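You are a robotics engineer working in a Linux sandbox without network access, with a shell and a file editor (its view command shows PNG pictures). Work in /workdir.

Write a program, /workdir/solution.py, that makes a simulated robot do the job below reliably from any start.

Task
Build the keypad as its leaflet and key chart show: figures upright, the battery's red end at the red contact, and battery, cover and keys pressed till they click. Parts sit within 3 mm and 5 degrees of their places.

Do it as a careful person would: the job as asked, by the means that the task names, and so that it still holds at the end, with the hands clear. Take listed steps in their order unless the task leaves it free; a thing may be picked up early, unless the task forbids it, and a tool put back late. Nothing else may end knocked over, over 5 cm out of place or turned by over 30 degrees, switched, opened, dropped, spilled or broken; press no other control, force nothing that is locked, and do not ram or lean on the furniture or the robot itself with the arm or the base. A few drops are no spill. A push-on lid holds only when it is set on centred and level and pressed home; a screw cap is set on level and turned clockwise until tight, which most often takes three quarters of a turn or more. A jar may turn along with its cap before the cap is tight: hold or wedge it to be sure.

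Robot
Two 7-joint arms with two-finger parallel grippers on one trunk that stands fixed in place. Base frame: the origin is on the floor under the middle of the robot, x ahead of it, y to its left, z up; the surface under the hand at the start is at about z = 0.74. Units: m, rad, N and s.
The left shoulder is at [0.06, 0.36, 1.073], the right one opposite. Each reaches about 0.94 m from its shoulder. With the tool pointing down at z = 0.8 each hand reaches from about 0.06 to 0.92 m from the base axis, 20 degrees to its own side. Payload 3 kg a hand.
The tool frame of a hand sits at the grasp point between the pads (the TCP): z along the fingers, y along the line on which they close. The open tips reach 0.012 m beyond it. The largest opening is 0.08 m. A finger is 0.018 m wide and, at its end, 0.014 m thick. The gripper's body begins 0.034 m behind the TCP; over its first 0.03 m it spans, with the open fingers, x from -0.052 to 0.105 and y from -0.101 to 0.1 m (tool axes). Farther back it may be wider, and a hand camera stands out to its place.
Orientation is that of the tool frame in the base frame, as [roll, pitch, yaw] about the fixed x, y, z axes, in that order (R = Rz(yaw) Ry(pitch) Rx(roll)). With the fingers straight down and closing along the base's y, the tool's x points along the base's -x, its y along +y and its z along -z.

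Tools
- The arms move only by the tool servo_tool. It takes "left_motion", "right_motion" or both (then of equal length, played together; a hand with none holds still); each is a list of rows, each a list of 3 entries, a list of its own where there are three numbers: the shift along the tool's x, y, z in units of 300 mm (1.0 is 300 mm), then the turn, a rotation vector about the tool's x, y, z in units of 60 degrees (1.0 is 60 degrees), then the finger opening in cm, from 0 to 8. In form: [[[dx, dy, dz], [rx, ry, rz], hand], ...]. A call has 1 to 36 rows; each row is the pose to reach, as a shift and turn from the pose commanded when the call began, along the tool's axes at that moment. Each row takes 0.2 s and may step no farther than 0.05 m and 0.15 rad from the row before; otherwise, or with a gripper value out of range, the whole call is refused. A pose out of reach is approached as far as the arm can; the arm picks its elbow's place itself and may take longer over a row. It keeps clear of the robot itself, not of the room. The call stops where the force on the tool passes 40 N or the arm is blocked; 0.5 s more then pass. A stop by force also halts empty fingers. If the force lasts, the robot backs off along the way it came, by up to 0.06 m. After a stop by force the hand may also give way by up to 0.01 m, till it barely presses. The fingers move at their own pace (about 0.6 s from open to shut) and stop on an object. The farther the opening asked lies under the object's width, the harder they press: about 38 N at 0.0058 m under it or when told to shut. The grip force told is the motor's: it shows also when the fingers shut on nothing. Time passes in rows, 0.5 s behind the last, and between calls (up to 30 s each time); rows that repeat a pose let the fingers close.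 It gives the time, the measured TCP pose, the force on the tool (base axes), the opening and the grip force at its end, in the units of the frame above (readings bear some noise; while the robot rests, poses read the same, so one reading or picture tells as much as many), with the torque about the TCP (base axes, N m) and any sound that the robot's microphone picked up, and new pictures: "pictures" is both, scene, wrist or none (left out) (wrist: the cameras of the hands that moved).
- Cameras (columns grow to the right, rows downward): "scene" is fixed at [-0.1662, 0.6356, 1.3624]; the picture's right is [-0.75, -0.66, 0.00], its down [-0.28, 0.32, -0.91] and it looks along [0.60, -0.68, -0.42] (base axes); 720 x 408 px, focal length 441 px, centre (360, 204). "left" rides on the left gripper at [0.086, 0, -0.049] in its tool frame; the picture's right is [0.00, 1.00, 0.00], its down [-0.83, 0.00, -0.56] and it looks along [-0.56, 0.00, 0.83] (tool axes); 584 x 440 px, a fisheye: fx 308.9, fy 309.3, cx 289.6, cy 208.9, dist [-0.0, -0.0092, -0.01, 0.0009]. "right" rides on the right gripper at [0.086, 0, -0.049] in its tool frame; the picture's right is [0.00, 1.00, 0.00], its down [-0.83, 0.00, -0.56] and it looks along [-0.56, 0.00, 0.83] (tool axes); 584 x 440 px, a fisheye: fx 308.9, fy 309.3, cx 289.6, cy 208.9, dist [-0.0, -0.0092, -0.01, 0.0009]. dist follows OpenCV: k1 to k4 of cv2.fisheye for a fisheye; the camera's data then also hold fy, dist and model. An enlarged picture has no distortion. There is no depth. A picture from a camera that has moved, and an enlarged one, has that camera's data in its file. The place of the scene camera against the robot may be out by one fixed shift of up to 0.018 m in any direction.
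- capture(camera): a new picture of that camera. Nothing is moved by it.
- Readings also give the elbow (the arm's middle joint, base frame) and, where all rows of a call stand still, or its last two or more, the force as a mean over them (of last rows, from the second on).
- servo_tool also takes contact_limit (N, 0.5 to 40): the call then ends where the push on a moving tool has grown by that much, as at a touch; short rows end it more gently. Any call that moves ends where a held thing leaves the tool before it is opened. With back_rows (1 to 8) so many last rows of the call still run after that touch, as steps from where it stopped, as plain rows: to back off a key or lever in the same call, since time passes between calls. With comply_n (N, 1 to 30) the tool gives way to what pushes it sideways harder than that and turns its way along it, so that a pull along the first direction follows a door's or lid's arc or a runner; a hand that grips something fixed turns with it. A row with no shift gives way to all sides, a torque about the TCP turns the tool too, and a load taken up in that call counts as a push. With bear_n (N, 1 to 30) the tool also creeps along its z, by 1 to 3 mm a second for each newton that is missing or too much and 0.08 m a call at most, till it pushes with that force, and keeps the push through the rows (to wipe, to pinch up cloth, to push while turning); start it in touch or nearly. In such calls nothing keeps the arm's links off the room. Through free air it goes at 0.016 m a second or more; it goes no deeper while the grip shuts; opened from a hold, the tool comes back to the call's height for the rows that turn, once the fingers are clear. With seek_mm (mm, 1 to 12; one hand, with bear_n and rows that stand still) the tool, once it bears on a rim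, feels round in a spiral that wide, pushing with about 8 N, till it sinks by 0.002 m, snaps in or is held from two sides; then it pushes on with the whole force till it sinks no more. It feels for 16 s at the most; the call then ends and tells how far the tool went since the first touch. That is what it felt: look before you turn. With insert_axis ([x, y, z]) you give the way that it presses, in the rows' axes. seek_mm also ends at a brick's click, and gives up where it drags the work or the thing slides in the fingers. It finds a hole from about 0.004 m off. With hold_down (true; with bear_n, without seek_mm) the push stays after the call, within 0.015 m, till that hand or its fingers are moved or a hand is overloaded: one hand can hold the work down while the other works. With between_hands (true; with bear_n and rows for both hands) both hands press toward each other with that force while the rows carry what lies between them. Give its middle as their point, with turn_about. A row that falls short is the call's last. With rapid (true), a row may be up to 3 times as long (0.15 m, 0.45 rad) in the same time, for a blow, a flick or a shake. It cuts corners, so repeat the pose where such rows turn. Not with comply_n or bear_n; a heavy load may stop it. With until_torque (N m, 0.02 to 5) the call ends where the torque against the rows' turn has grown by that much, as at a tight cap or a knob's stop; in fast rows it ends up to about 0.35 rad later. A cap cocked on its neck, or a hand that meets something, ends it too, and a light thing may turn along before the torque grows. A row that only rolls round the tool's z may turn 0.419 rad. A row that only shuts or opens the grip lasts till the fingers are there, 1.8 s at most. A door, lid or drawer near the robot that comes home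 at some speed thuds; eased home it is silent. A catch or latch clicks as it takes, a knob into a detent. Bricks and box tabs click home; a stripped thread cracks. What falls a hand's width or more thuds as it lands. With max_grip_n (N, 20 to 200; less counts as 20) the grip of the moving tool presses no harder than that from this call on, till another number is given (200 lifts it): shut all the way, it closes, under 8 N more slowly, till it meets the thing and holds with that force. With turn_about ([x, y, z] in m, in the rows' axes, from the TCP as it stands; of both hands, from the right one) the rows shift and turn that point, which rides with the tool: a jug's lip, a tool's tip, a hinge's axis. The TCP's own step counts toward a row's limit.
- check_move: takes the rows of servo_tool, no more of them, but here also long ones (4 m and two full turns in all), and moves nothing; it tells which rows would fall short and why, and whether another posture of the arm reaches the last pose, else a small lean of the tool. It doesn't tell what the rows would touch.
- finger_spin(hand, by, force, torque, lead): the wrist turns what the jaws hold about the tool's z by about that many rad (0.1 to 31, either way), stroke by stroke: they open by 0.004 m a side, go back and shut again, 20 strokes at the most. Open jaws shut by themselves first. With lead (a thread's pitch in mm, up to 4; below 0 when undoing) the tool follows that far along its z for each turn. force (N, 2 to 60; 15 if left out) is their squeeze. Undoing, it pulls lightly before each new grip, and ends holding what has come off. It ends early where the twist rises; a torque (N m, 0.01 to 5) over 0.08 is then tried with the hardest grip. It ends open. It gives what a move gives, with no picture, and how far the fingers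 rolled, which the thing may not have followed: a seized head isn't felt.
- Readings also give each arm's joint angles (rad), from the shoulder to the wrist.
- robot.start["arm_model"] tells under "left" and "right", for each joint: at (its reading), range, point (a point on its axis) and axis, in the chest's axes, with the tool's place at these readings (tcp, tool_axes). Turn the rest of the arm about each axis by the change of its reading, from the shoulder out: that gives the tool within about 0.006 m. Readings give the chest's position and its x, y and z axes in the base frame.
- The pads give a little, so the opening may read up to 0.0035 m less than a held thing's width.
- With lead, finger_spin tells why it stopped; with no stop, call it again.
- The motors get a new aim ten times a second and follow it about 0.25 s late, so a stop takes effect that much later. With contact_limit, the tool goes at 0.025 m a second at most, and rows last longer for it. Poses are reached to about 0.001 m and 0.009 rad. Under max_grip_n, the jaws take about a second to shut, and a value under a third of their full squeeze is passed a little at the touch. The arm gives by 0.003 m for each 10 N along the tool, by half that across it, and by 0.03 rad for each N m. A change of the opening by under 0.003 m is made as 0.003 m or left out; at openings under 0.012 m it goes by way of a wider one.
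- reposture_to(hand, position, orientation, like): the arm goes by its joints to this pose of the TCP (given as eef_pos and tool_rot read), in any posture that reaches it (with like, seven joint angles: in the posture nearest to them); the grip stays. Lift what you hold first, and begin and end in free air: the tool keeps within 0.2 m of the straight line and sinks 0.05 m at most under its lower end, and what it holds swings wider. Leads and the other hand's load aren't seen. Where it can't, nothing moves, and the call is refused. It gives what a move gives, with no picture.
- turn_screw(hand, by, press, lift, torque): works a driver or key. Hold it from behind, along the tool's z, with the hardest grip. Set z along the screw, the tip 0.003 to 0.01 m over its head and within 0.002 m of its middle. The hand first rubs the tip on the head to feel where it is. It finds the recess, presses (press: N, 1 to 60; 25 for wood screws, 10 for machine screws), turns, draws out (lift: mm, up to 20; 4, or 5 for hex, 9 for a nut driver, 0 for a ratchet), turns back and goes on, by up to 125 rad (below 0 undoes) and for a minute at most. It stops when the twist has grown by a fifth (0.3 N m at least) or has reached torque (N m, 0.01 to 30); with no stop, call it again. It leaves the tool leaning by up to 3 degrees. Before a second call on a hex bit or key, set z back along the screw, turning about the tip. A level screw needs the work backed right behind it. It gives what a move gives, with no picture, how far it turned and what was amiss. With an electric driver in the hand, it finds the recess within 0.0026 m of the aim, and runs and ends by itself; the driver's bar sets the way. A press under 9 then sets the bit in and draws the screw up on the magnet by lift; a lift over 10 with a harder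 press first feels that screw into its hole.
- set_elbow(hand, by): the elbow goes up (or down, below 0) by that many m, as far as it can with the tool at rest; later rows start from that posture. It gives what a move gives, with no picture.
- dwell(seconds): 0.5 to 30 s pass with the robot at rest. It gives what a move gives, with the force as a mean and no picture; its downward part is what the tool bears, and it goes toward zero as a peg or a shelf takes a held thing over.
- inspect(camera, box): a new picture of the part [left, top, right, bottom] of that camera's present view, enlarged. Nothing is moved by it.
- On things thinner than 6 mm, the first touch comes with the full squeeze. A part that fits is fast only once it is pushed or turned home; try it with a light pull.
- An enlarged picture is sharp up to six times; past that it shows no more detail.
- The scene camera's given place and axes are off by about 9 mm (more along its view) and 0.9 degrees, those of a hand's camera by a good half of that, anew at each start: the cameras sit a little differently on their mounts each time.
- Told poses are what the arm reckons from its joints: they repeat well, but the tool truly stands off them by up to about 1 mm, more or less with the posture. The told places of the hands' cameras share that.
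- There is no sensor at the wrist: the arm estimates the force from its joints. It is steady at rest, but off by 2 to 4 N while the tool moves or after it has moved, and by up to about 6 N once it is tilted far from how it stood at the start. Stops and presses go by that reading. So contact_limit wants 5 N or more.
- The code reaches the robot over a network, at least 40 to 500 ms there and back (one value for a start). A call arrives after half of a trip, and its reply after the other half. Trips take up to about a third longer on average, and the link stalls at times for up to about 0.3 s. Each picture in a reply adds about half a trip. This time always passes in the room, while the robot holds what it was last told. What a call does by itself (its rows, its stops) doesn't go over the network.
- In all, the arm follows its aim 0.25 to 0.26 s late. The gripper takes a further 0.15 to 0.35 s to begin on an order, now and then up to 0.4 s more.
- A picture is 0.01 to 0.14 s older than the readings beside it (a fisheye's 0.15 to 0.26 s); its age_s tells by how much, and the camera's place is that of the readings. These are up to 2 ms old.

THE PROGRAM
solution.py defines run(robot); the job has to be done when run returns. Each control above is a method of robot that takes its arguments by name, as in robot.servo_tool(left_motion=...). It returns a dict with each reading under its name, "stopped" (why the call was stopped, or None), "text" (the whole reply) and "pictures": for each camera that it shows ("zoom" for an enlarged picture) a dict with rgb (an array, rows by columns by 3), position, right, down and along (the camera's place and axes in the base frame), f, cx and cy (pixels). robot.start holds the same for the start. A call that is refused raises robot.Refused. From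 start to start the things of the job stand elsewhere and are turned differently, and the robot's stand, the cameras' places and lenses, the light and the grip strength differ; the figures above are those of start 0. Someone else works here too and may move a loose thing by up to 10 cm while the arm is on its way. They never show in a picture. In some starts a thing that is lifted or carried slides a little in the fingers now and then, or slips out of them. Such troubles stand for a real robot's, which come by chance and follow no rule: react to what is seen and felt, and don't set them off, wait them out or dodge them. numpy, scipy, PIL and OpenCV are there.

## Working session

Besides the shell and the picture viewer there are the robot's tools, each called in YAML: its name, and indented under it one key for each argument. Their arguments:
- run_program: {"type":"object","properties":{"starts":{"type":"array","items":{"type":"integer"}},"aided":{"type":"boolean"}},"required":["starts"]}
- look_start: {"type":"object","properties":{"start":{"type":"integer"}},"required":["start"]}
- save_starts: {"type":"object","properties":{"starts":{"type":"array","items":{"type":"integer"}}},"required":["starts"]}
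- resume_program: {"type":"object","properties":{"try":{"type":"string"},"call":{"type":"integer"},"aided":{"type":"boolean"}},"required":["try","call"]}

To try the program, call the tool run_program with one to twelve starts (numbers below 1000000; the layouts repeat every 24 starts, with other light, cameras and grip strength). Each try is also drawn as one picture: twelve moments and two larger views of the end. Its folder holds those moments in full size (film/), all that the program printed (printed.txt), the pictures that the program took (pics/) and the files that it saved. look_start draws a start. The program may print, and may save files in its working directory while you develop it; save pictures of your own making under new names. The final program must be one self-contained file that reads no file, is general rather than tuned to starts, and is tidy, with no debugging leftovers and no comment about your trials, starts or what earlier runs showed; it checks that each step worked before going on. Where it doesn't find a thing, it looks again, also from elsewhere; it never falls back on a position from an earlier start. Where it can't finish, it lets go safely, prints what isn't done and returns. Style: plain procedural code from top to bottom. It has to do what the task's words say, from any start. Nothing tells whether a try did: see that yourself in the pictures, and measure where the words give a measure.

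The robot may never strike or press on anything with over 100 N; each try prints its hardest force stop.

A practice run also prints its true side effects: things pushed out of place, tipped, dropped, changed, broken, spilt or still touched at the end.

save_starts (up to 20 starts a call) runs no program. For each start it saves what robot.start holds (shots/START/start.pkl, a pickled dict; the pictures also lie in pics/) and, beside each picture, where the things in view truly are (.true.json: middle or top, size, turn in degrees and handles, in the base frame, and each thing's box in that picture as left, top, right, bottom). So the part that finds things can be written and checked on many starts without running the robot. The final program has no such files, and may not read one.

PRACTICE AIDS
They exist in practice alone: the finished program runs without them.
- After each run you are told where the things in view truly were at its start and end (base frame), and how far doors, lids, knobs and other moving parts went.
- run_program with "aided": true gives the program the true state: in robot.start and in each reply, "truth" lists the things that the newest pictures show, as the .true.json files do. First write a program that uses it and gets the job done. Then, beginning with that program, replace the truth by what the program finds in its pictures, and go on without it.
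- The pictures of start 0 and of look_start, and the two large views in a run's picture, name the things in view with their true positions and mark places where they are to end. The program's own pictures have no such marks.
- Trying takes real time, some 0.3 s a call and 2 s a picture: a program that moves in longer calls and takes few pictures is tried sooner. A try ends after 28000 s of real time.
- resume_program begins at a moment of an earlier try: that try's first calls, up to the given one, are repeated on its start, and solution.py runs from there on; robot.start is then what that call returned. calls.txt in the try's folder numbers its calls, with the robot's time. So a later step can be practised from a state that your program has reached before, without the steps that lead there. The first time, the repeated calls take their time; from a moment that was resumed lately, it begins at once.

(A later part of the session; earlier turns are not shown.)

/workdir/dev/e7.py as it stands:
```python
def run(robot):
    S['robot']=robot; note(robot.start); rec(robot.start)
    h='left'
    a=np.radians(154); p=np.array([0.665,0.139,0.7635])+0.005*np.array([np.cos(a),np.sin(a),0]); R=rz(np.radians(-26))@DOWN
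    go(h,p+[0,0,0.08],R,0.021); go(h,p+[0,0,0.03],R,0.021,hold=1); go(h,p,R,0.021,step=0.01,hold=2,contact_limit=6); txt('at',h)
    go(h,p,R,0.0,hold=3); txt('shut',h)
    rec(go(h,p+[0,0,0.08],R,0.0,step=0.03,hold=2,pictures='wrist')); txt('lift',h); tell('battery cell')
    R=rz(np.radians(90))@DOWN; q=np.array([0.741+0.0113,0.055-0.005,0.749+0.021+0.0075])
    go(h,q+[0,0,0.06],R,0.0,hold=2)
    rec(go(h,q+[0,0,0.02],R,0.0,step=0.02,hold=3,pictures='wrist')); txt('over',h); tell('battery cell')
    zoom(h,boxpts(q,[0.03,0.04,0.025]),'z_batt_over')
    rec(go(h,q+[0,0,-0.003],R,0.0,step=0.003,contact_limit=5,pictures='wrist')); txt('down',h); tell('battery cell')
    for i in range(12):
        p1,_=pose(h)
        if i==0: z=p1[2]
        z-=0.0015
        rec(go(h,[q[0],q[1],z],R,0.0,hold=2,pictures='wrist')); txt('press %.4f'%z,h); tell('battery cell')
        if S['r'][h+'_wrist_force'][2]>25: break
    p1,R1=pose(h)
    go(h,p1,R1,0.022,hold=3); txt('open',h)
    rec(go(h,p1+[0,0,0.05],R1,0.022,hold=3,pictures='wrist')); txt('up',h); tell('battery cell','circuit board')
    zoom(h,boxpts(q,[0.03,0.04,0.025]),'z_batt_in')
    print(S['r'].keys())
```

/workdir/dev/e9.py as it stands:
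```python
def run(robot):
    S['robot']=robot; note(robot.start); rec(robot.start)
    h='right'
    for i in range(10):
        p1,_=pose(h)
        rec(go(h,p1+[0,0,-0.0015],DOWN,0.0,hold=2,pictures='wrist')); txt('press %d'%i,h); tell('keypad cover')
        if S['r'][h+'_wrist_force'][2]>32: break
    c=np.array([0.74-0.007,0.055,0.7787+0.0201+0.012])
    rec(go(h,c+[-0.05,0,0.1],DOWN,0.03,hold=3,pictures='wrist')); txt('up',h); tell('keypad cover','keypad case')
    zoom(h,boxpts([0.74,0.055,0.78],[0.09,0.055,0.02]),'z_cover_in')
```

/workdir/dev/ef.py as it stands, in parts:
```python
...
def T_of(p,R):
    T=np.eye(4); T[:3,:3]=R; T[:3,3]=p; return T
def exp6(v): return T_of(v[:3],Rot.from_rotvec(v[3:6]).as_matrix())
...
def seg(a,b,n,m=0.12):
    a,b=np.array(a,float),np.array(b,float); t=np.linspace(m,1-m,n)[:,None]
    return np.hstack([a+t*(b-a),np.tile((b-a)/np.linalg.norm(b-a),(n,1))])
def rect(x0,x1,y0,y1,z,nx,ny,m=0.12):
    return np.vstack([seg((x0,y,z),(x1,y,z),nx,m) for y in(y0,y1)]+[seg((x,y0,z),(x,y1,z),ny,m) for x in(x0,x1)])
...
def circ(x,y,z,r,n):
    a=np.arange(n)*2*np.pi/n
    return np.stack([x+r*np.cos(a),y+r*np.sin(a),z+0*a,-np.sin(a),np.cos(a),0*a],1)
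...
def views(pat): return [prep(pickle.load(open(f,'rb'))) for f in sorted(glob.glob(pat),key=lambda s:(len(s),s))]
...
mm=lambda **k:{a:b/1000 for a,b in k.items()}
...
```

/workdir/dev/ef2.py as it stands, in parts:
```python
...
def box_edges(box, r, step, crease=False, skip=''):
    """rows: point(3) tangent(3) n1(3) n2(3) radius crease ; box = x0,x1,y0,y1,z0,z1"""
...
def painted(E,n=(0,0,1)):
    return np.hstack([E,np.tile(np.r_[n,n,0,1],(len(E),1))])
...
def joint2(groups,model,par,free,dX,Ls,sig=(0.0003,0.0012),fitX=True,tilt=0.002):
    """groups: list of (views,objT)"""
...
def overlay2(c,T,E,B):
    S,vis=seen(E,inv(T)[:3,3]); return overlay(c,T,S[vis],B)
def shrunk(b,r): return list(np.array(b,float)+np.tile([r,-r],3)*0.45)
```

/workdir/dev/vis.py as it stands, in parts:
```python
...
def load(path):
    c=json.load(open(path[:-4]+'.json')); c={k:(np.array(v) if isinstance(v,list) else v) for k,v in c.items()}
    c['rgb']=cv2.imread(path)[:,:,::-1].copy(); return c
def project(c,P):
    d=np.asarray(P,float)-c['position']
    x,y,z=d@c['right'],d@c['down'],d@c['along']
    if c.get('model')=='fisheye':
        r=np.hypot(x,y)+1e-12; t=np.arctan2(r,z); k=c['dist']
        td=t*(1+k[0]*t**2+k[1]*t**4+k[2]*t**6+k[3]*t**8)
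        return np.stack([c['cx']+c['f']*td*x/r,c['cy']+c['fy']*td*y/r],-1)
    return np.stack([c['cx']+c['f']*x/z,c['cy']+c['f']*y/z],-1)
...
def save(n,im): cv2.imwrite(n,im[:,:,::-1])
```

View /workdir/dev/m.png

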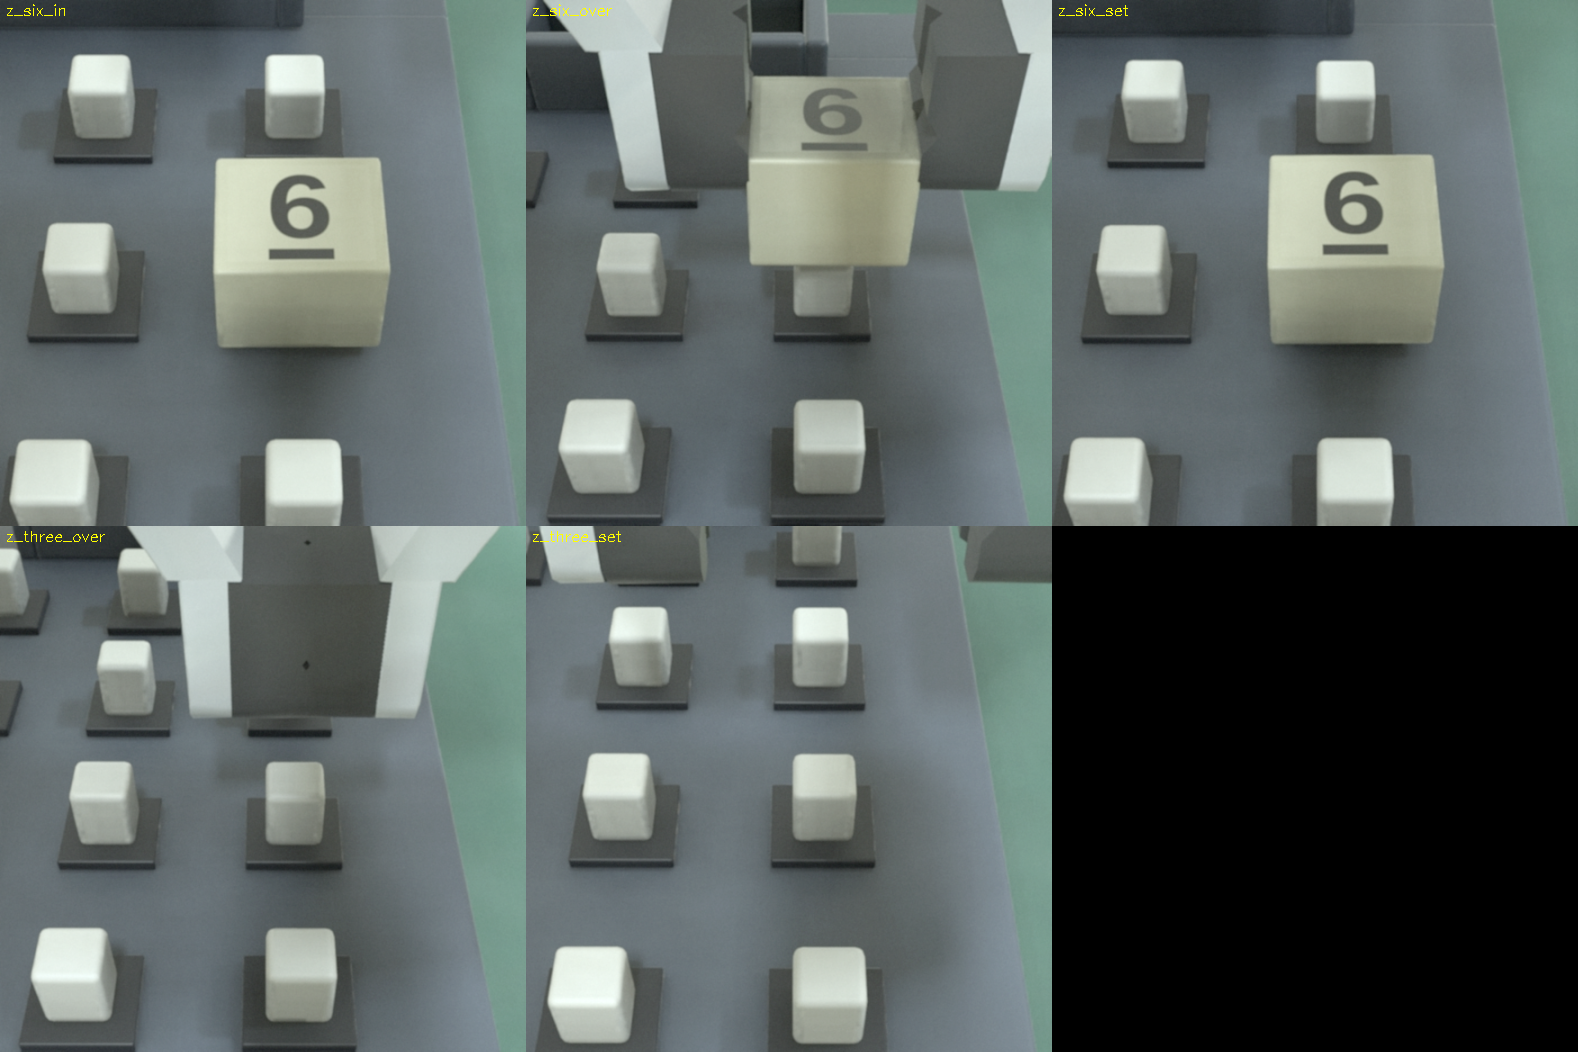

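```bash
cd /workdir/dev; cat > t.py <<'EOF'
from vis import *
import json
np.set_printoptions(suppress=True,linewidth=170,precision=2)
def col(c,P):
    uv=project(c,np.array(P))
    ok=(uv[:,0]>40)&(uv[:,0]<544)&(uv[:,1]>5)&(uv[:,1]<290)
    if ok.mean()<0.6: return None
    uv=uv[ok].round().astype(int)
    return np.median(c['rgb'][uv[:,1],uv[:,0]].astype(float),0)
def patch(t,hx,hy,z,ox=0):
    a=np.radians(t['yaw']+90); g=np.mgrid[-1:1:9j,-1:1:9j].reshape(2,-1).T*[hx,hy]+[ox,0]
    g=g@np.array([[np.cos(a),np.sin(a)],[-np.sin(a),np.cos(a)]])+t['centre'][:2]
    return np.c_[g,np.full(len(g),z)]
out={}
for s in range(24):
    TT={}
    for h in('left','right','scene'):
        for t in json.load(open(f'../shots/{s}/pics/000_{h}.true.json'))['things']: TT[t['name']]=t
    for h in('left','right'):
        c=load(f'../shots/{s}/pics/000_{h}.png')
        b=TT['circuit board']['centre']; cx,cy=b[0]-0.076,b[1]-0.17
        g=np.mgrid[-0.17:0.17:40j,-0.3:0.3:60j].reshape(2,-1).T+[cx,cy]
        uv=project(c,np.c_[g,np.full(len(g),0.749)]); ok=(uv[:,0]>40)&(uv[:,0]<544)&(uv[:,1]>5)&(uv[:,1]<290)
        uv=uv[ok].round().astype(int); px=c['rgb'][uv[:,1],uv[:,0]].astype(float); mat=np.median(px,0)
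        out.setdefault('mat',[]).append(mat)
        L=np.log(px/mat); 
        items=dict(board=patch(TT['circuit board'],0.06,0.04,0.761),cover=patch(TT['keypad cover'],0.08,0.045,0.758),case=patch(dict(yaw=-90,centre=[cx,cy]),0.07,0.04,0.785),
           table=patch(dict(yaw=-90,centre=[cx-0.1,cy+(0.5 if h=='left' else -0.45)]),0.05,0.05,0.74))
        for k,P in items.items():
            v=col(c,P)
            if v is not None: out.setdefault(k,[]).append(v/mat)
        for n in TT:
            if 'key cap' in n:
                uv=project(c,np.array(TT[n]['centre']))
                if 40<uv[0]<544 and 12<uv[1]<270:
                    u,v=uv.round().astype(int); px=c['rgb'][v-9:v+10,u-9:u+10].reshape(-1,3).astype(float)
                    d=np.linalg.norm(px-mat,axis=1); v=np.median(px[d>np.percentile(d,85)],0)
                    out.setdefault(n if n[:5] in('clear','total') else 'key',[]).append(v/mat)
for k,v in out.items():
    v=np.array(v)
    if k=='mat': print(k,np.percentile(v,[0,10,50,90,100],axis=0).T.ravel()); v=v/v[:,1:2]
    L=np.log(v); f=np.c_[L[:,1],L[:,0]-L[:,1],L[:,2]-L[:,1]]
    print(k,len(v),'logG',np.percentile(f[:,0],[2,15,50,85,98]),'R-G',np.percentile(f[:,1],[2,15,50,85,98]),'B-G',np.percentile(f[:,2],[2,15,50,85,98]))
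EOF
python3 t.py
```

```text
mat [ 52.    60.4   70.    88.6   95.    70.    76.05  93.   112.   120.5   58.    66.1   77.5   93.5  108.  ]
mat 48 logG [0. 0. 0. 0. 0.] R-G [-0.38 -0.31 -0.25 -0.2  -0.14] B-G [-0.25 -0.21 -0.17 -0.12 -0.1 ]
board 28 logG [-0.41 -0.34 -0.13 -0.05  0.05] R-G [-0.74 -0.64 -0.57 -0.53 -0.47] B-G [-0.43 -0.39 -0.35 -0.32 -0.27]
cover 26 logG [-0.59 -0.54 -0.39 -0.34 -0.26] R-G [0.19 0.2  0.23 0.24 0.27] B-G [0.17 0.19 0.22 0.23 0.24]
case 37 logG [0.1  0.26 0.33 0.4  0.53] R-G [0.26 0.29 0.31 0.34 0.35] B-G [-0.03 -0.02  0.    0.02  0.02]
table 48 logG [0.18 0.38 0.54 0.66 0.73] R-G [0.26 0.29 0.32 0.35 0.37] B-G [-0.05 -0.02  0.01  0.03  0.04]
key 314 logG [0.31 0.55 0.7  0.79 0.87] R-G [0.19 0.26 0.29 0.32 0.34] B-G [-0.07 -0.01  0.01  0.03  0.05]
clear key cap 28 logG [-1.    0.    0.17  0.24  0.4 ] R-G [0.51 0.67 0.73 0.76 0.83] B-G [0.06 0.18 0.2  0.22 0.23]
total key cap 31 logG [-0.7   0.44  0.6   0.66  0.74] R-G [-0.24 -0.19 -0.14  0.02  0.2 ] B-G [-0.11 -0.09 -0.05 -0.03 -0.  ]/workdir/dev/t.py:26: RuntimeWarning: divide by zero encountered in log
  L=np.log(px/mat);
```

```bash
cd /workdir/dev; cat > t.py <<'EOF'
from ef2 import *
XL=pickle.load(open('XL.pkl','rb')); XR=pickle.load(open('XR.pkl','rb'))
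def board(p):
    g=lambda *k:[p[a] if isinstance(a,str) else a for a in k]
    plate=g(-0.075,0.075,-0.044,0.044,0,'t'); plate[0:4]=[-p['L'],p['L'],-p['W'],p['W']]
    disp=[p['d0'],p['d1'],-p['dw'],p['dw'],p['t']-0.001,0.023]
    chip=[p['c0'],p['c1'],-p['cw'],p['cw'],p['t']-0.001,p['ch']]
    con=[[p['k0'],p['k1'],*sorted([s*p['ky0'],s*p['ky1']]),p['t']-0.001,p['kh']] for s in(-1,1)]
    clips=[[*sorted([p['bx']+u*p['l0'],p['bx']+u*p['l1']]),*sorted([s*p['ly0'],s*p['ly1']]),p['t']-0.001,p['lh']] for s in(-1,1) for u in(-1,1)]
    E=[box_edges(plate,0.0003,(20,12,1),skip='v'),box_edges(disp,0.0004,(4,8,4),True,'b'),box_edges(chip,0.0003,(3,5,1),skip='bv')]
    E+=[box_edges(b,0.0005,(4,2,3),skip='b') for b in con]+[box_edges(b,0.0004,(1,2,2),skip='b') for b in clips]
    E+=[painted(circ(p['gx'],p['gy']-p['gp']*i,p['t'],p['gr'],6)) for i in range(9)]
    E+=[painted(circ(x,y,p['t'],p['hr'],8)) for x,y in((p['hx0'],p['hy0']),(p['hx0'],-p['hy0']),(p['hx1'],-p['hy1']))]
    return np.vstack(E),[shrunk(b,0.0004) for b in [plate,disp,chip]+con+clips]
par=mm(L=75,W=44,t=2,d0=47.6,d1=67.8,dw=27,c0=-35,c1=-25,cw=12,ch=4,k0=3.3,k1=19.4,ky0=25.7,ky1=30.2,kh=15,bx=11.3,l0=7.4,l1=10.4,ly0=16.3,ly1=22,lh=12,gx=-46.7,gy=26.6,gp=6.04,gr=1.8,hr=3,hx0=-63,hy0=34,hx1=63,hy1=37)
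V=views('../runs/006_start0/v_board_*.pkl')+views('../runs/007_start0/b_*.pkl')
print([c['hand'] for c in V])
O=T_of([0.816,0.225,0.759],np.eye(3))
p,X,Os,Ts=joint2([(V,O)],board,par,[k for k in par],XL,[5,3,2,2],fitX=False)
E,B=board(p)
ims=[overlay2(V[i],Ts[i],E,B) for i in(0,3,7,9)]
save('m.png',np.vstack([np.hstack(ims[:2]),np.hstack(ims[2:])]))
def case(p):
    H=p['H'];L=p['L'];W=p['W'];w=p['w'];r=p['r']
    walls=[[-L,L,W-w,W,0,H],[-L,L,-W,-W+w,0,H],[-L,-L+w,-W,W,0,H],[L-w,L,-W,W,0,H]]
    E=[box_edges([-L,L,-W,W,0,H],r,(14,9,5),True)]
    for b,k in zip(walls,(0,0,1,1)):
        e=box_edges(b,r,(14,9,1),True,'bv'); c=np.array(b).reshape(3,2).mean(1); c[2]=0
        E.append(e[((e[:,6:9]+e[:,9:12])@c<-0.01)&(abs(e[:,3+k])>0.5)])
    E+=[painted(rect(0,0.001,0,0.001,0,1,1)[:0])]
    E+=[painted(np.vstack([seg((-L,-p['lw'],z),(-L,p['lw'],z),8) for z in(p['l0'],p['l1'])]+[seg((-L,y,p['l0']),(-L,y,p['l1']),3) for y in(-p['lw'],p['lw'])]),(-1,0,0))]
    E+=[painted(circ(x,y,p['ph'],p['pr'],10)) for x,y in((p['x0'],p['y0']),(p['x0'],-p['y0']),(p['x1'],p['y1']),(p['x1'],-p['y1']))]
    return np.vstack(E),[shrunk(b,r) for b in walls]
par=mm(H=36,L=86,W=52,w=4,r=0.8,lw=45,l0=17,l1=31,ph=11,pr=6,x0=-62,y0=34,x1=64,y1=37)
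V=views('../runs/006_start0/v_case_*.pkl')
print([c['hand'] for c in V])
O=T_of([0.74,0.055,0.749],np.eye(3))
p,X,Os,Ts=joint2([(V,O)],case,par,[k for k in par],XL if V[0]['hand']=='left' else XR,[12,8,5,3,2,2],fitX=False)
E,B=case(p)
ims=[overlay2(V[i],Ts[i],E,B) for i in(0,3,5,6)]
save('m2.png',np.vstack([np.hstack(ims[:2]),np.hstack(ims[2:])]))
EOF
time python3 t.py
```

```text
['left', 'left', 'left', 'left', 'left', 'left', 'left', 'left', 'left', 'left', 'left']
med px [0.13, 0.15, 0.19, 0.13, 0.15, 0.2, 0.23, 0.25, 0.39, 0.23, 0.19] [225, 222, 215, 217, 222, 222, 220, 108, 18, 59, 69]
X [-7.    4.57  2.11] [ 0.445  0.571 -0.836] [(array([815.93, 224.87, 758.05]), array([-0.01,  0.07,  0.89]))]
view dev [0.26 0.24 0.15 0.06 0.05 0.04]
{'L': 74.75, 'W': 43.87, 't': 1.61, 'd0': 46.56, 'd1': 66.65, 'dw': 26.7, 'c0': -34.85, 'c1': -24.88, 'cw': 11.9, 'ch': 4.42, 'k0': 3.23, 'k1': 18.92, 'ky0': 25.57, 'ky1': 29.91, 'kh': 15.48, 'bx': 10.97, 'l0': 7.36, 'l1': 10.33, 'ly0': 16.21, 'ly1': 21.81, 'lh': 13.04, 'gx': -46.63, 'gy': 26.39, 'gp': 6.0, 'gr': 1.76, 'hr': 2.89, 'hx0': -63.0, 'hy0': 33.95, 'hx1': 62.63, 'hy1': 37.04}
['left', 'left', 'left', 'left', 'left', 'left', 'left']
med px [0.17, 0.17, 0.11, 0.15, 0.13, 0.31, 0.17] [138, 131, 132, 150, 150, 161, 125]
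X [-7.    4.57  2.11] [ 0.445  0.571 -0.836] [(array([739.98,  54.91, 749.67]), array([0.07, 0.08, 0.86]))]
view dev [0.25 0.21 0.12 0.05 0.06 0.02]
{'H': 34.01, 'L': 85.7, 'W': 51.8, 'w': 3.92, 'r': 0.12, 'lw': 44.89, 'l0': 13.8, 'l1': 26.17, 'ph': 9.54, 'pr': 5.96, 'x0': -61.79, 'y0': 33.91, 'x1': 63.89, 'y1': 36.88}
real	0m10.306s
user	0m15.817s
sys	0m0.192s
```

```bash
cd /workdir/dev; sed -i "s/\[5,3,2,2\],fitX=False)/[5,3,2,2,2],fitX=True); XL=X; pickle.dump(X,open('XL.pkl','wb'))/; s/\[12,8,5,3,2,2\],fitX=False/[8,5,3,2,2],fitX=True/" t.py; python3 t.py; python3 -c "
from ef2 import *
X=pickle.load(open('XR.pkl','rb')); print(X[:3,3]*1000,np.degrees(Rot.from_matrix(X[:3,:3]).as_rotvec()))"
```

```text
['left', 'left', 'left', 'left', 'left', 'left', 'left', 'left', 'left', 'left', 'left']
med px [0.13, 0.14, 0.17, 0.12, 0.14, 0.2, 0.21, 0.3, 0.26, 0.27, 0.22] [225, 222, 215, 217, 220, 227, 220, 109, 23, 49, 69]
X [-5.77  3.82  0.99] [ 0.294  0.248 -0.498] [(array([815.82, 225.04, 758.06]), array([-0.08, -0.02,  0.43]))]
view dev [0.14 0.21 0.15 0.03 0.03 0.04]
{'L': 75.11, 'W': 44.11, 't': 1.51, 'd0': 46.8, 'd1': 66.97, 'dw': 26.84, 'c0': -35.0, 'c1': -24.98, 'cw': 11.97, 'ch': 4.29, 'k0': 3.03, 'k1': 18.99, 'ky0': 25.71, 'ky1': 30.03, 'kh': 15.47, 'bx': 11.12, 'l0': 7.45, 'l1': 10.26, 'ly0': 16.28, 'ly1': 21.96, 'lh': 12.99, 'gx': -46.85, 'gy': 26.52, 'gp': 6.03, 'gr': 1.77, 'hr': 2.91, 'hx0': -63.3, 'hy0': 34.12, 'hx1': 62.92, 'hy1': 37.22}
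['left', 'left', 'left', 'left', 'left', 'left', 'left']
med px [0.16, 0.19, 0.11, 0.13, 0.14, 0.28, 0.16] [138, 131, 132, 150, 150, 139, 124]
X [-4.86  4.46  1.7 ] [ 0.332  0.027 -0.27 ] [(array([739.93,  55.22, 750.4 ]), array([0.05, 0.01, 0.09]))]
view dev [0.05 0.11 0.11 0.01 0.04 0.01]
{'H': 33.88, 'L': 85.59, 'W': 51.74, 'w': 3.87, 'r': 0.01, 'lw': -38070.57, 'l0': -47961.21, 'l1': -364512.14, 'ph': 9.5, 'pr': 5.95, 'x0': -61.72, 'y0': 33.88, 'x1': 63.81, 'y1': 36.85}
[ 4.75595522 -5.58570127  0.25289333] [-0.91633036 -0.14683898 -0.1882636 ]
```

View /workdir/dev/m2.png

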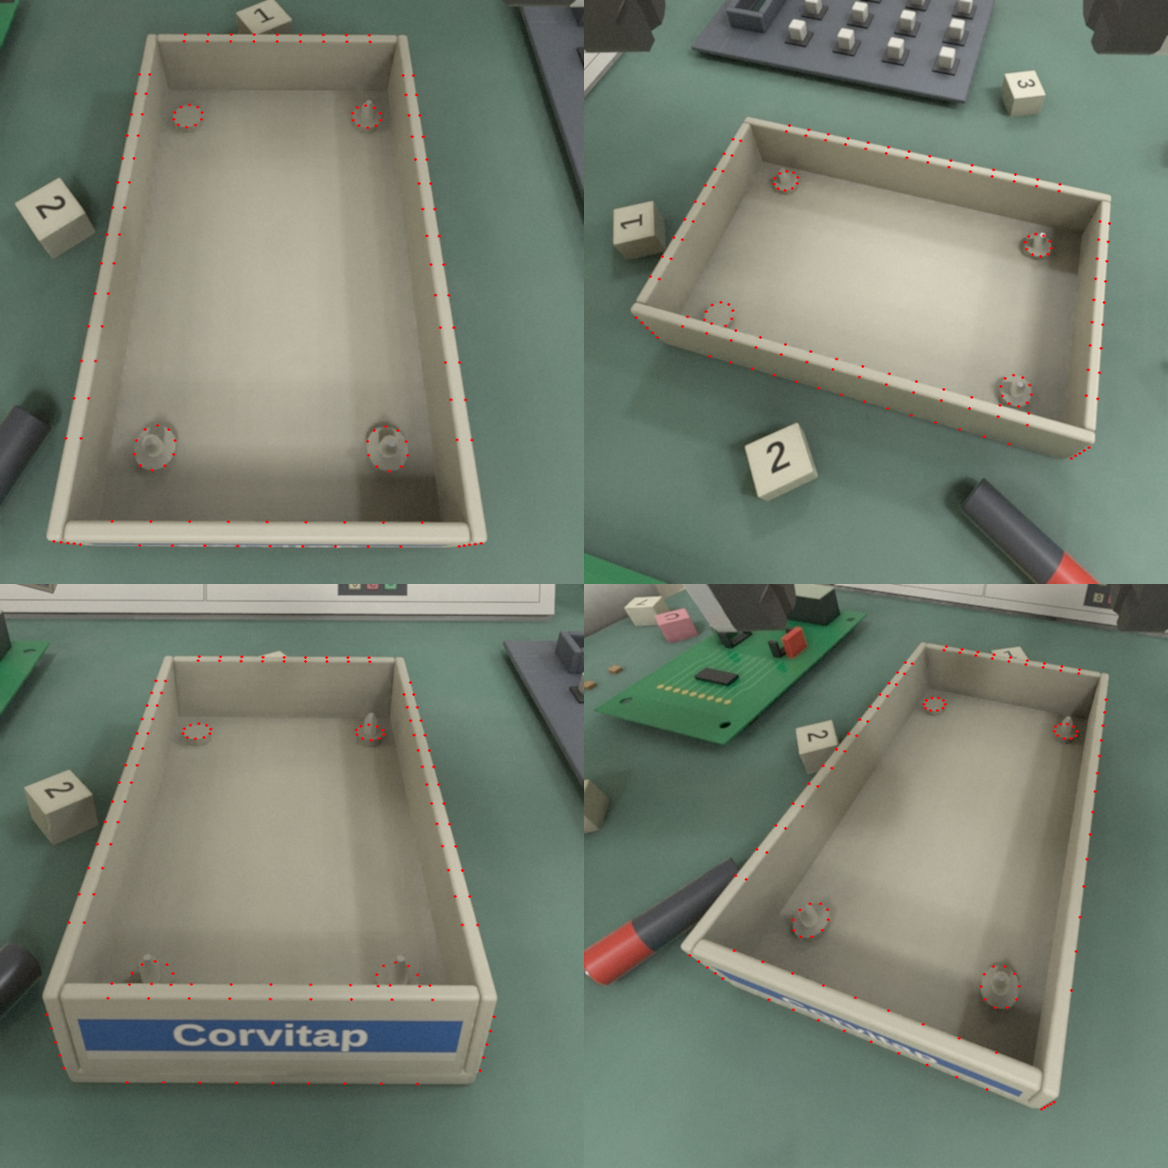

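```bash
cd /workdir; df -h . | tail -1; du -sh runs; ls runs/014_start0/pics | head -8; ls runs/014_start0/pics | tail -5; cat runs/014_start0/pics/*zoom*.json | head -c 400; cd dev; python3 - <<'EOF'
s=open('t.py').read()
s=s.replace("[k for k in par],XL,[5,3,2,2,2],fitX=True); XL=X; pickle.dump(X,open('XL.pkl','wb'))","[k for k in par if k not in('L','W')],XL,[5,3,2,2,2],fitX=False)")
s=s.replace("XL=pickle.load(open('XL.pkl','rb'));","XL=exp6(np.r_[-0.0050,0.0045,0.0013,np.radians([0.35,0.05,-0.3])]); pickle.dump(XL,open('XL.pkl','wb'));")
s=s.replace("w=4,r=0.8,lw=45,l0=17,l1=31,ph=11","w=4,r=1.5,lw=45,l0=14.8,l1=27.2,ph=11").replace("[k for k in par],XL if","[k for k in par if k not in('L','W','H')],XL if").replace("[8,5,3,2,2],fitX=True","[5,3,2,2],fitX=False")
s=s.replace("disp=[p['d0'],p['d1'],-p['dw'],p['dw'],p['t']-0.001,0.023]","disp=[p['d0'],p['d1'],-p['dw'],p['dw'],p['t']-0.001,p['dh']]").replace("d0=47.6,d1=67.8","dh=23,d0=47,d1=67")
open('t.py','w').write(s)
EOF
python3 t.py
```

```text
/dev/vda        252G  1.7G   80G   3% /
188M	runs
093_right.json
093_right.png
099_right.json
099_right.png
102_right.json
102_right.png
103_zoom.json
103_zoom.png
140_right.png
141_right.json
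141_right.png
142_zoom.json
142_zoom.png
{"position": [0.6175, 0.0273, 0.8743], "right": [-0.0008, 1.0, 0.0001], "down": [0.8259, 0.0006, 0.5639], "along": [0.5639, 0.0005, -0.8259], "f": 880.3, "cx": 290.4, "cy": 46.6, "age_s": 0.237}{"position": [0.617, 0.0276, 0.8933], "right": [-0.0013, 1.0, -0.001], "down": [0.826, 0.0017, 0.5637], "along": [0.5637, -0.0, -0.826], "f": 1078.5, "cx": 290.3, "cy": 122.9, "age_s": 0.253}{"position": [0['left', 'left', 'left', 'left', 'left', 'left', 'left', 'left', 'left', 'left', 'left']
med px [0.17, 0.13, 0.18, 0.15, 0.14, 0.24, 0.23, 0.26, 0.43, 0.3, 0.34] [225, 223, 215, 219, 224, 227, 219, 113, 32, 56, 70]
X [-5.   4.5  1.3] [ 0.35  0.05 -0.3 ] [(array([816.06, 225.17, 759.31]), array([-0.09,  0.02,  0.16]))]
view dev [0.11 0.21 0.18 0.04 0.03 0.03]
{'t': 0.87, 'dh': 22.02, 'd0': 46.53, 'd1': 66.78, 'dw': 26.83, 'c0': -35.01, 'c1': -25.1, 'cw': 11.91, 'ch': 3.81, 'k0': 3.36, 'k1': 18.69, 'ky0': 25.58, 'ky1': 29.95, 'kh': 14.89, 'bx': 10.92, 'l0': 7.47, 'l1': 10.18, 'ly0': 16.22, 'ly1': 21.89, 'lh': 12.42, 'gx': -46.82, 'gy': 26.42, 'gp': 6.01, 'gr': 1.76, 'hr': 2.9, 'hx0': -63.21, 'hy0': 34.01, 'hx1': 62.59, 'hy1': 37.09}
['left', 'left', 'left', 'left', 'left', 'left', 'left']
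med px [0.16, 0.17, 0.12, 0.15, 0.19, 0.31, 0.21] [138, 131, 132, 150, 150, 160, 125]
X [-5.   4.5  1.3] [ 0.35  0.05 -0.3 ] [(array([740.13,  55.21, 747.81]), array([ 0.06, -0.01,  0.13]))]
view dev [0.15 0.2  0.14 0.02 0.04 0.01]
{'w': 3.91, 'r': 0.07, 'lw': 45.08, 'l0': 15.7, 'l1': 28.12, 'ph': 11.43, 'pr': 5.98, 'x0': -62.02, 'y0': 34.06, 'x1': 64.13, 'y1': 37.03}
```

```bash
cd /workdir/dev; python3 - <<'EOF'
s=open('t.py').read()
i=s.index('def board'); j=s.index('def case')
s=s[:i]+s[j:]
s=s.replace("(14,9,5),True)","(14,9,5),False)").replace("(14,9,1),True,'bv')","(14,9,1),False,'bv')")
s=s.replace("V=views('../runs/006_start0/v_case_*.pkl')","V=views('../runs/006_start0/v_case_*.pkl')+views('../runs/009_start0/z_board_in.pkl')[:0]")
open('t.py','w').write(s)
EOF
python3 t.py; python3 - <<'EOF'
import pickle,cv2,numpy as np
a=pickle.load(open('/workdir/runs/006_start0/v_case_12.pkl','rb'))['rgb'][::-1,::-1,::-1]
b=pickle.load(open('/workdir/runs/012_start0/z_cover_on.pkl','rb'))['rgb'][::-1,::-1,::-1]
c=np.hstack([cv2.resize(x,None,fx=5,fy=5,interpolation=cv2.INTER_CUBIC) for x in(a[380:510,30:170],b[370:500,70:210])])
cv2.imwrite('/workdir/dev/m.png',(255*(c/255)**0.7).astype(np.uint8))
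EOF
```

```text
['left', 'left', 'left', 'left', 'left', 'left', 'left']
med px [0.11, 0.09, 0.11, 0.09, 0.12, 0.11, 0.1] [101, 109, 109, 104, 103, 116, 103]
X [-5.   4.5  1.3] [ 0.35  0.05 -0.3 ] [(array([739.95,  55.18, 749.19]), array([0.03, 0.09, 0.14]))]
view dev [0.09 0.11 0.13 0.03 0.04 0.02]
{'w': 4.05, 'r': 1.71, 'lw': 44.82, 'l0': 14.95, 'l1': 27.25, 'ph': 10.55, 'pr': 5.97, 'x0': -61.95, 'y0': 33.95, 'x1': 63.99, 'y1': 36.97}
```

View /workdir/dev/m.png

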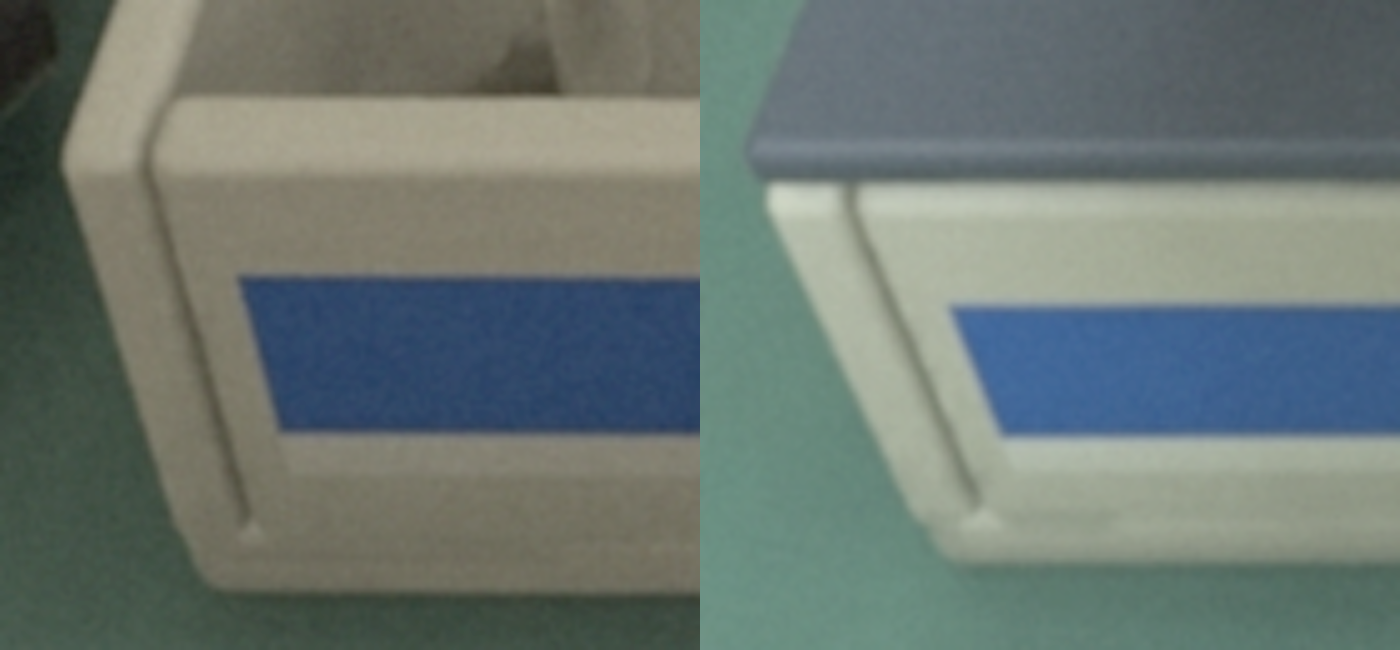

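```bash
cd /workdir/dev; cat > t.py <<'EOF'
from ef2 import *
XL=pickle.load(open('XL.pkl','rb')); XR=pickle.load(open('XR.pkl','rb'))
def cover(p):
    plate=[-p['L'],p['L'],-p['W'],p['W'],p['z0'],0.009]
    stems=[[x+p['sx']-p['s'],x+p['sx']+p['s'],y-p['s'],y+p['s'],0.009,p['sh']] for x in(0.024,-0.007,-0.038,-0.069) for y in(-0.027,0,0.027)]
    bases=[[x+p['sx']-p['b'],x+p['sx']+p['b'],y-p['b'],y+p['b'],0.008,p['bh']] for x in(0.024,-0.007,-0.038,-0.069) for y in(-0.027,0,0.027)]
    fr=[p['f0'],p['f1'],-p['fw'],p['fw'],0.008,p['fh']]
    E=[box_edges(plate,p['pr'],(14,9,1),skip='v'),box_edges(fr,p['fr'],(3,6,2),skip='b')]
    E+=[box_edges(b,p['sr'],(2,2,2),skip='b') for b in stems]+[box_edges(b,0.0003,(2,2,1),skip='bv') for b in bases]
    return np.vstack(E),[shrunk(plate,p['pr']),shrunk(fr,p['fr'])]+[shrunk(b,p['sr']) for b in stems]
par=mm(L=86,W=52,z0=6,pr=1.2,sx=0,s=4.1,sh=20.1,sr=1.2,b=7,bh=10.5,f0=46,f1=70,fw=29,fh=22,fr=1)
V=views('../runs/006_start0/v_cover_*.pkl')+views('../runs/007_start0/c_*.pkl')
print([c['hand'] for c in V])
O=T_of([0.815,-0.115,0.749],np.eye(3))
p,X,Os,Ts=joint2([(V,O)],cover,par,[k for k in par],XR,[5,3,2,2],fitX=True)
pickle.dump(X,open('XR.pkl','wb')); XR=X
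def key(p):
    b=[-p['a'],p['a'],-p['b'],p['b'],0,p['h']]
    return box_edges(b,p['r'],(8,8,6),True),[shrunk(b,p['r'])]
V=views('../runs/007_start0/k_*.pkl'); print([c['hand'] for c in V])
import re
print(open('e4.py').read()[:1500])
EOF
python3 t.py
```

```text
['right', 'right', 'right', 'right', 'right', 'right', 'right', 'right', 'right', 'right', 'left', 'left']
med px [0.16, 0.15, 0.21, 0.25, 0.15, 0.16, 0.13, 0.3, 0.26, 0.18, nan, nan] [202, 187, 192, 181, 188, 184, 192, 157, 71, 53, 0, 0]
X [ 4.71 -5.49  0.89] [-0.846 -0.134 -0.179] [(array([ 815.02, -114.99,  750.9 ]), array([-0.01, -0.07,  0.01]))]
view dev [0.09 0.12 0.14 0.02 0.02 0.02]
{'L': 85.81, 'W': 52.09, 'z0': 2.84, 'pr': 4.84, 'sx': -0.04, 's': 4.14, 'sh': 18.07, 'sr': 1.28, 'b': 6.98, 'bh': 8.62, 'f0': 45.97, 'f1': 70.07, 'fw': 28.85, 'fh': 19.64, 'fr': 0.9}
['right', 'right', 'right', 'right', 'right', 'right', 'left', 'left']
def run(robot):
    S['robot'] = robot; note(robot.start)
    go('left',[0.5,0.35,1.05],DOWN,0.08)
    h='right'
    # key eight, close views
    kc=np.array([0.62,-0.178,0.7565]); ky=np.radians(171+90-360)
    for i,(dist,yaw,tilt,off) in enumerate(((0.13,ky,0,0.0),(0.13,ky+np.pi/2,0,0.0),(0.15,ky+np.pi/2,-0.3,0.25),(0.15,ky+0.8,0,-0.1))):
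        p,R=view_pose(kc,dist,yaw,tilt,off); go(h,p,R,0.08,hold=4); show('key',h); zoom(h,boxpts(kc,[0.018,0.018,0.012]),f'k_{i}')
    go(h,[0.62,-0.178,0.80],rz(ky+np.pi/2)@DOWN,0.035,hold=2)
    go(h,[0.62,-0.178,0.771],rz(ky+np.pi/2)@DOWN,0.035,hold=3); zoom(h,boxpts(kc,[0.018,0.03,0.02]),f'k_4')
    go(h,[0.62,-0.178,0.771],rz(ky+np.pi/2)@DOWN,0.0,hold=6,max_grip_n=25); show('grip',h); zoom(h,boxpts(kc,[0.018,0.03,0.02]),f'k_5')
    go(h,[0.62,-0.178,0.85],rz(ky+np.pi/2)@DOWN,0.0)
    Rs=rx(1.3)@DOWN
    go(h,[0.58,-0.05,0.98],Rs,0.0,hold=3); show('show',h); kp=pose(h)[0]+0.015*Rs[:,2]
    p,R=view_pose(kp,0.2,-np.pi/2,0.65,0.1); print(p)
    go('left',p,R,0.08,hold=4); show('look','left'); zoom('left',boxpts(kp,[0.025]*3),'k_6')
    go(h,[0.58,-0.05,0.98],rz(0.4)@Rs,0.0,hold=4); kp=pose(h)[0]+0.015*pose(h)[1][:,2]; zoom('left',boxpts(kp,[0.025]*3),'k_7')
    go(h,[0.62,-0.178,0.85],rz(ky+np.pi/2)@DOWN,0.0)
    go(h,[0.62,-0.178,0.7712],rz(ky+np.pi/2)@DOWN,0.0,hold=2)
    go(h,[0.62,-0.178,0.7712],rz(ky+np.pi/2)@DOWN,0.04,hold=4)
    go(h,[0.62,-0.178,0.85],DOWN,0.08)
    # cover, low side views
    go(h,[0.68,-0.125,0.83],DOWN,0.08)
 
numpy/_core/fromnumeric.py:3860: RuntimeWarning: Mean of empty slice.
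  return _methods._mean(a, axis=axis, dtype=dtype,
numpy/_core/_methods.py:144: RuntimeWarning: invalid value encountered in scalar divide
  ret = ret.dtype.type(ret / rcount)
```

```bash
cd /workdir/dev; python3 - <<'EOF'
s=open('t.py').read()
s=s[:s.index('import re')]
s=s.replace("print([c['hand'] for c in V])\nO=","V=[c for c in V if c['hand']=='right']\nO=").replace("[k for k in par],XR,[5,3,2,2],fitX=True","[k for k in par if k not in('pr',)],XR,[4,3,2,2],fitX=True")
s+='''
V=V[:4]
O=T_of([0.62,-0.178,0.749],Rot.from_euler('z',171+90,degrees=True).as_matrix())
p,X,Os,Ts=joint2([(V,O)],key,mm(a=9,b=10,h=14.8,r=0.3),['a','b','h'],XR,[15,8,5,3,2],fitX=False)
E,B=key(p); ims=[overlay2(V[i],Ts[i],E,B) for i in range(2)]
V=views('../runs/007_start0/a_0.pkl')+views('../runs/006_start0/f_0.04.pkl')
ims+=[(255*(c['rgb'][::-1,::-1]/255.)**0.7).astype(np.uint8) for c in V]; print([c['hand'] for c in V])
save('m.png',np.vstack([np.hstack(ims[:2]),np.hstack(ims[2:])]))
'''
open('t.py','w').write(s)
EOF
python3 t.py
```

```text
med px [0.14, 0.16, 0.15, 0.29, 0.16, 0.17, 0.15, 0.2, 0.22, 0.19] [203, 188, 195, 182, 189, 182, 194, 147, 68, 55]
X [ 4.73 -5.73  1.07] [-0.876 -0.137 -0.176] [(array([ 814.9 , -114.98,  748.94]), array([-0.03, -0.09,  0.  ]))]
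view dev [0.13 0.11 0.16 0.02 0.03 0.02]
{'L': 85.5, 'W': 51.76, 'z0': 6.2, 'sx': 0.07, 's': 4.14, 'sh': 19.82, 'sr': 1.3, 'b': 6.98, 'bh': 10.39, 'f0': 46.15, 'f1': 70.21, 'fw': 28.85, 'fh': 21.34, 'fr': 0.86}
['right', 'right', 'right', 'right', 'right', 'right', 'left', 'left']
med px [0.14, 0.13, 0.15, 0.16] [52, 51, 44, 60]
X [ 4.73 -5.73  1.07] [-0.876 -0.137 -0.176] [(array([ 619.82, -177.84,  748.62]), array([ -0.04,  -0.16, -99.05]))]
view dev [0.08 0.11 0.11 0.07 0.03 0.03]
{'a': 9.02, 'b': 10.01, 'h': 14.74}
['left', 'right']
```

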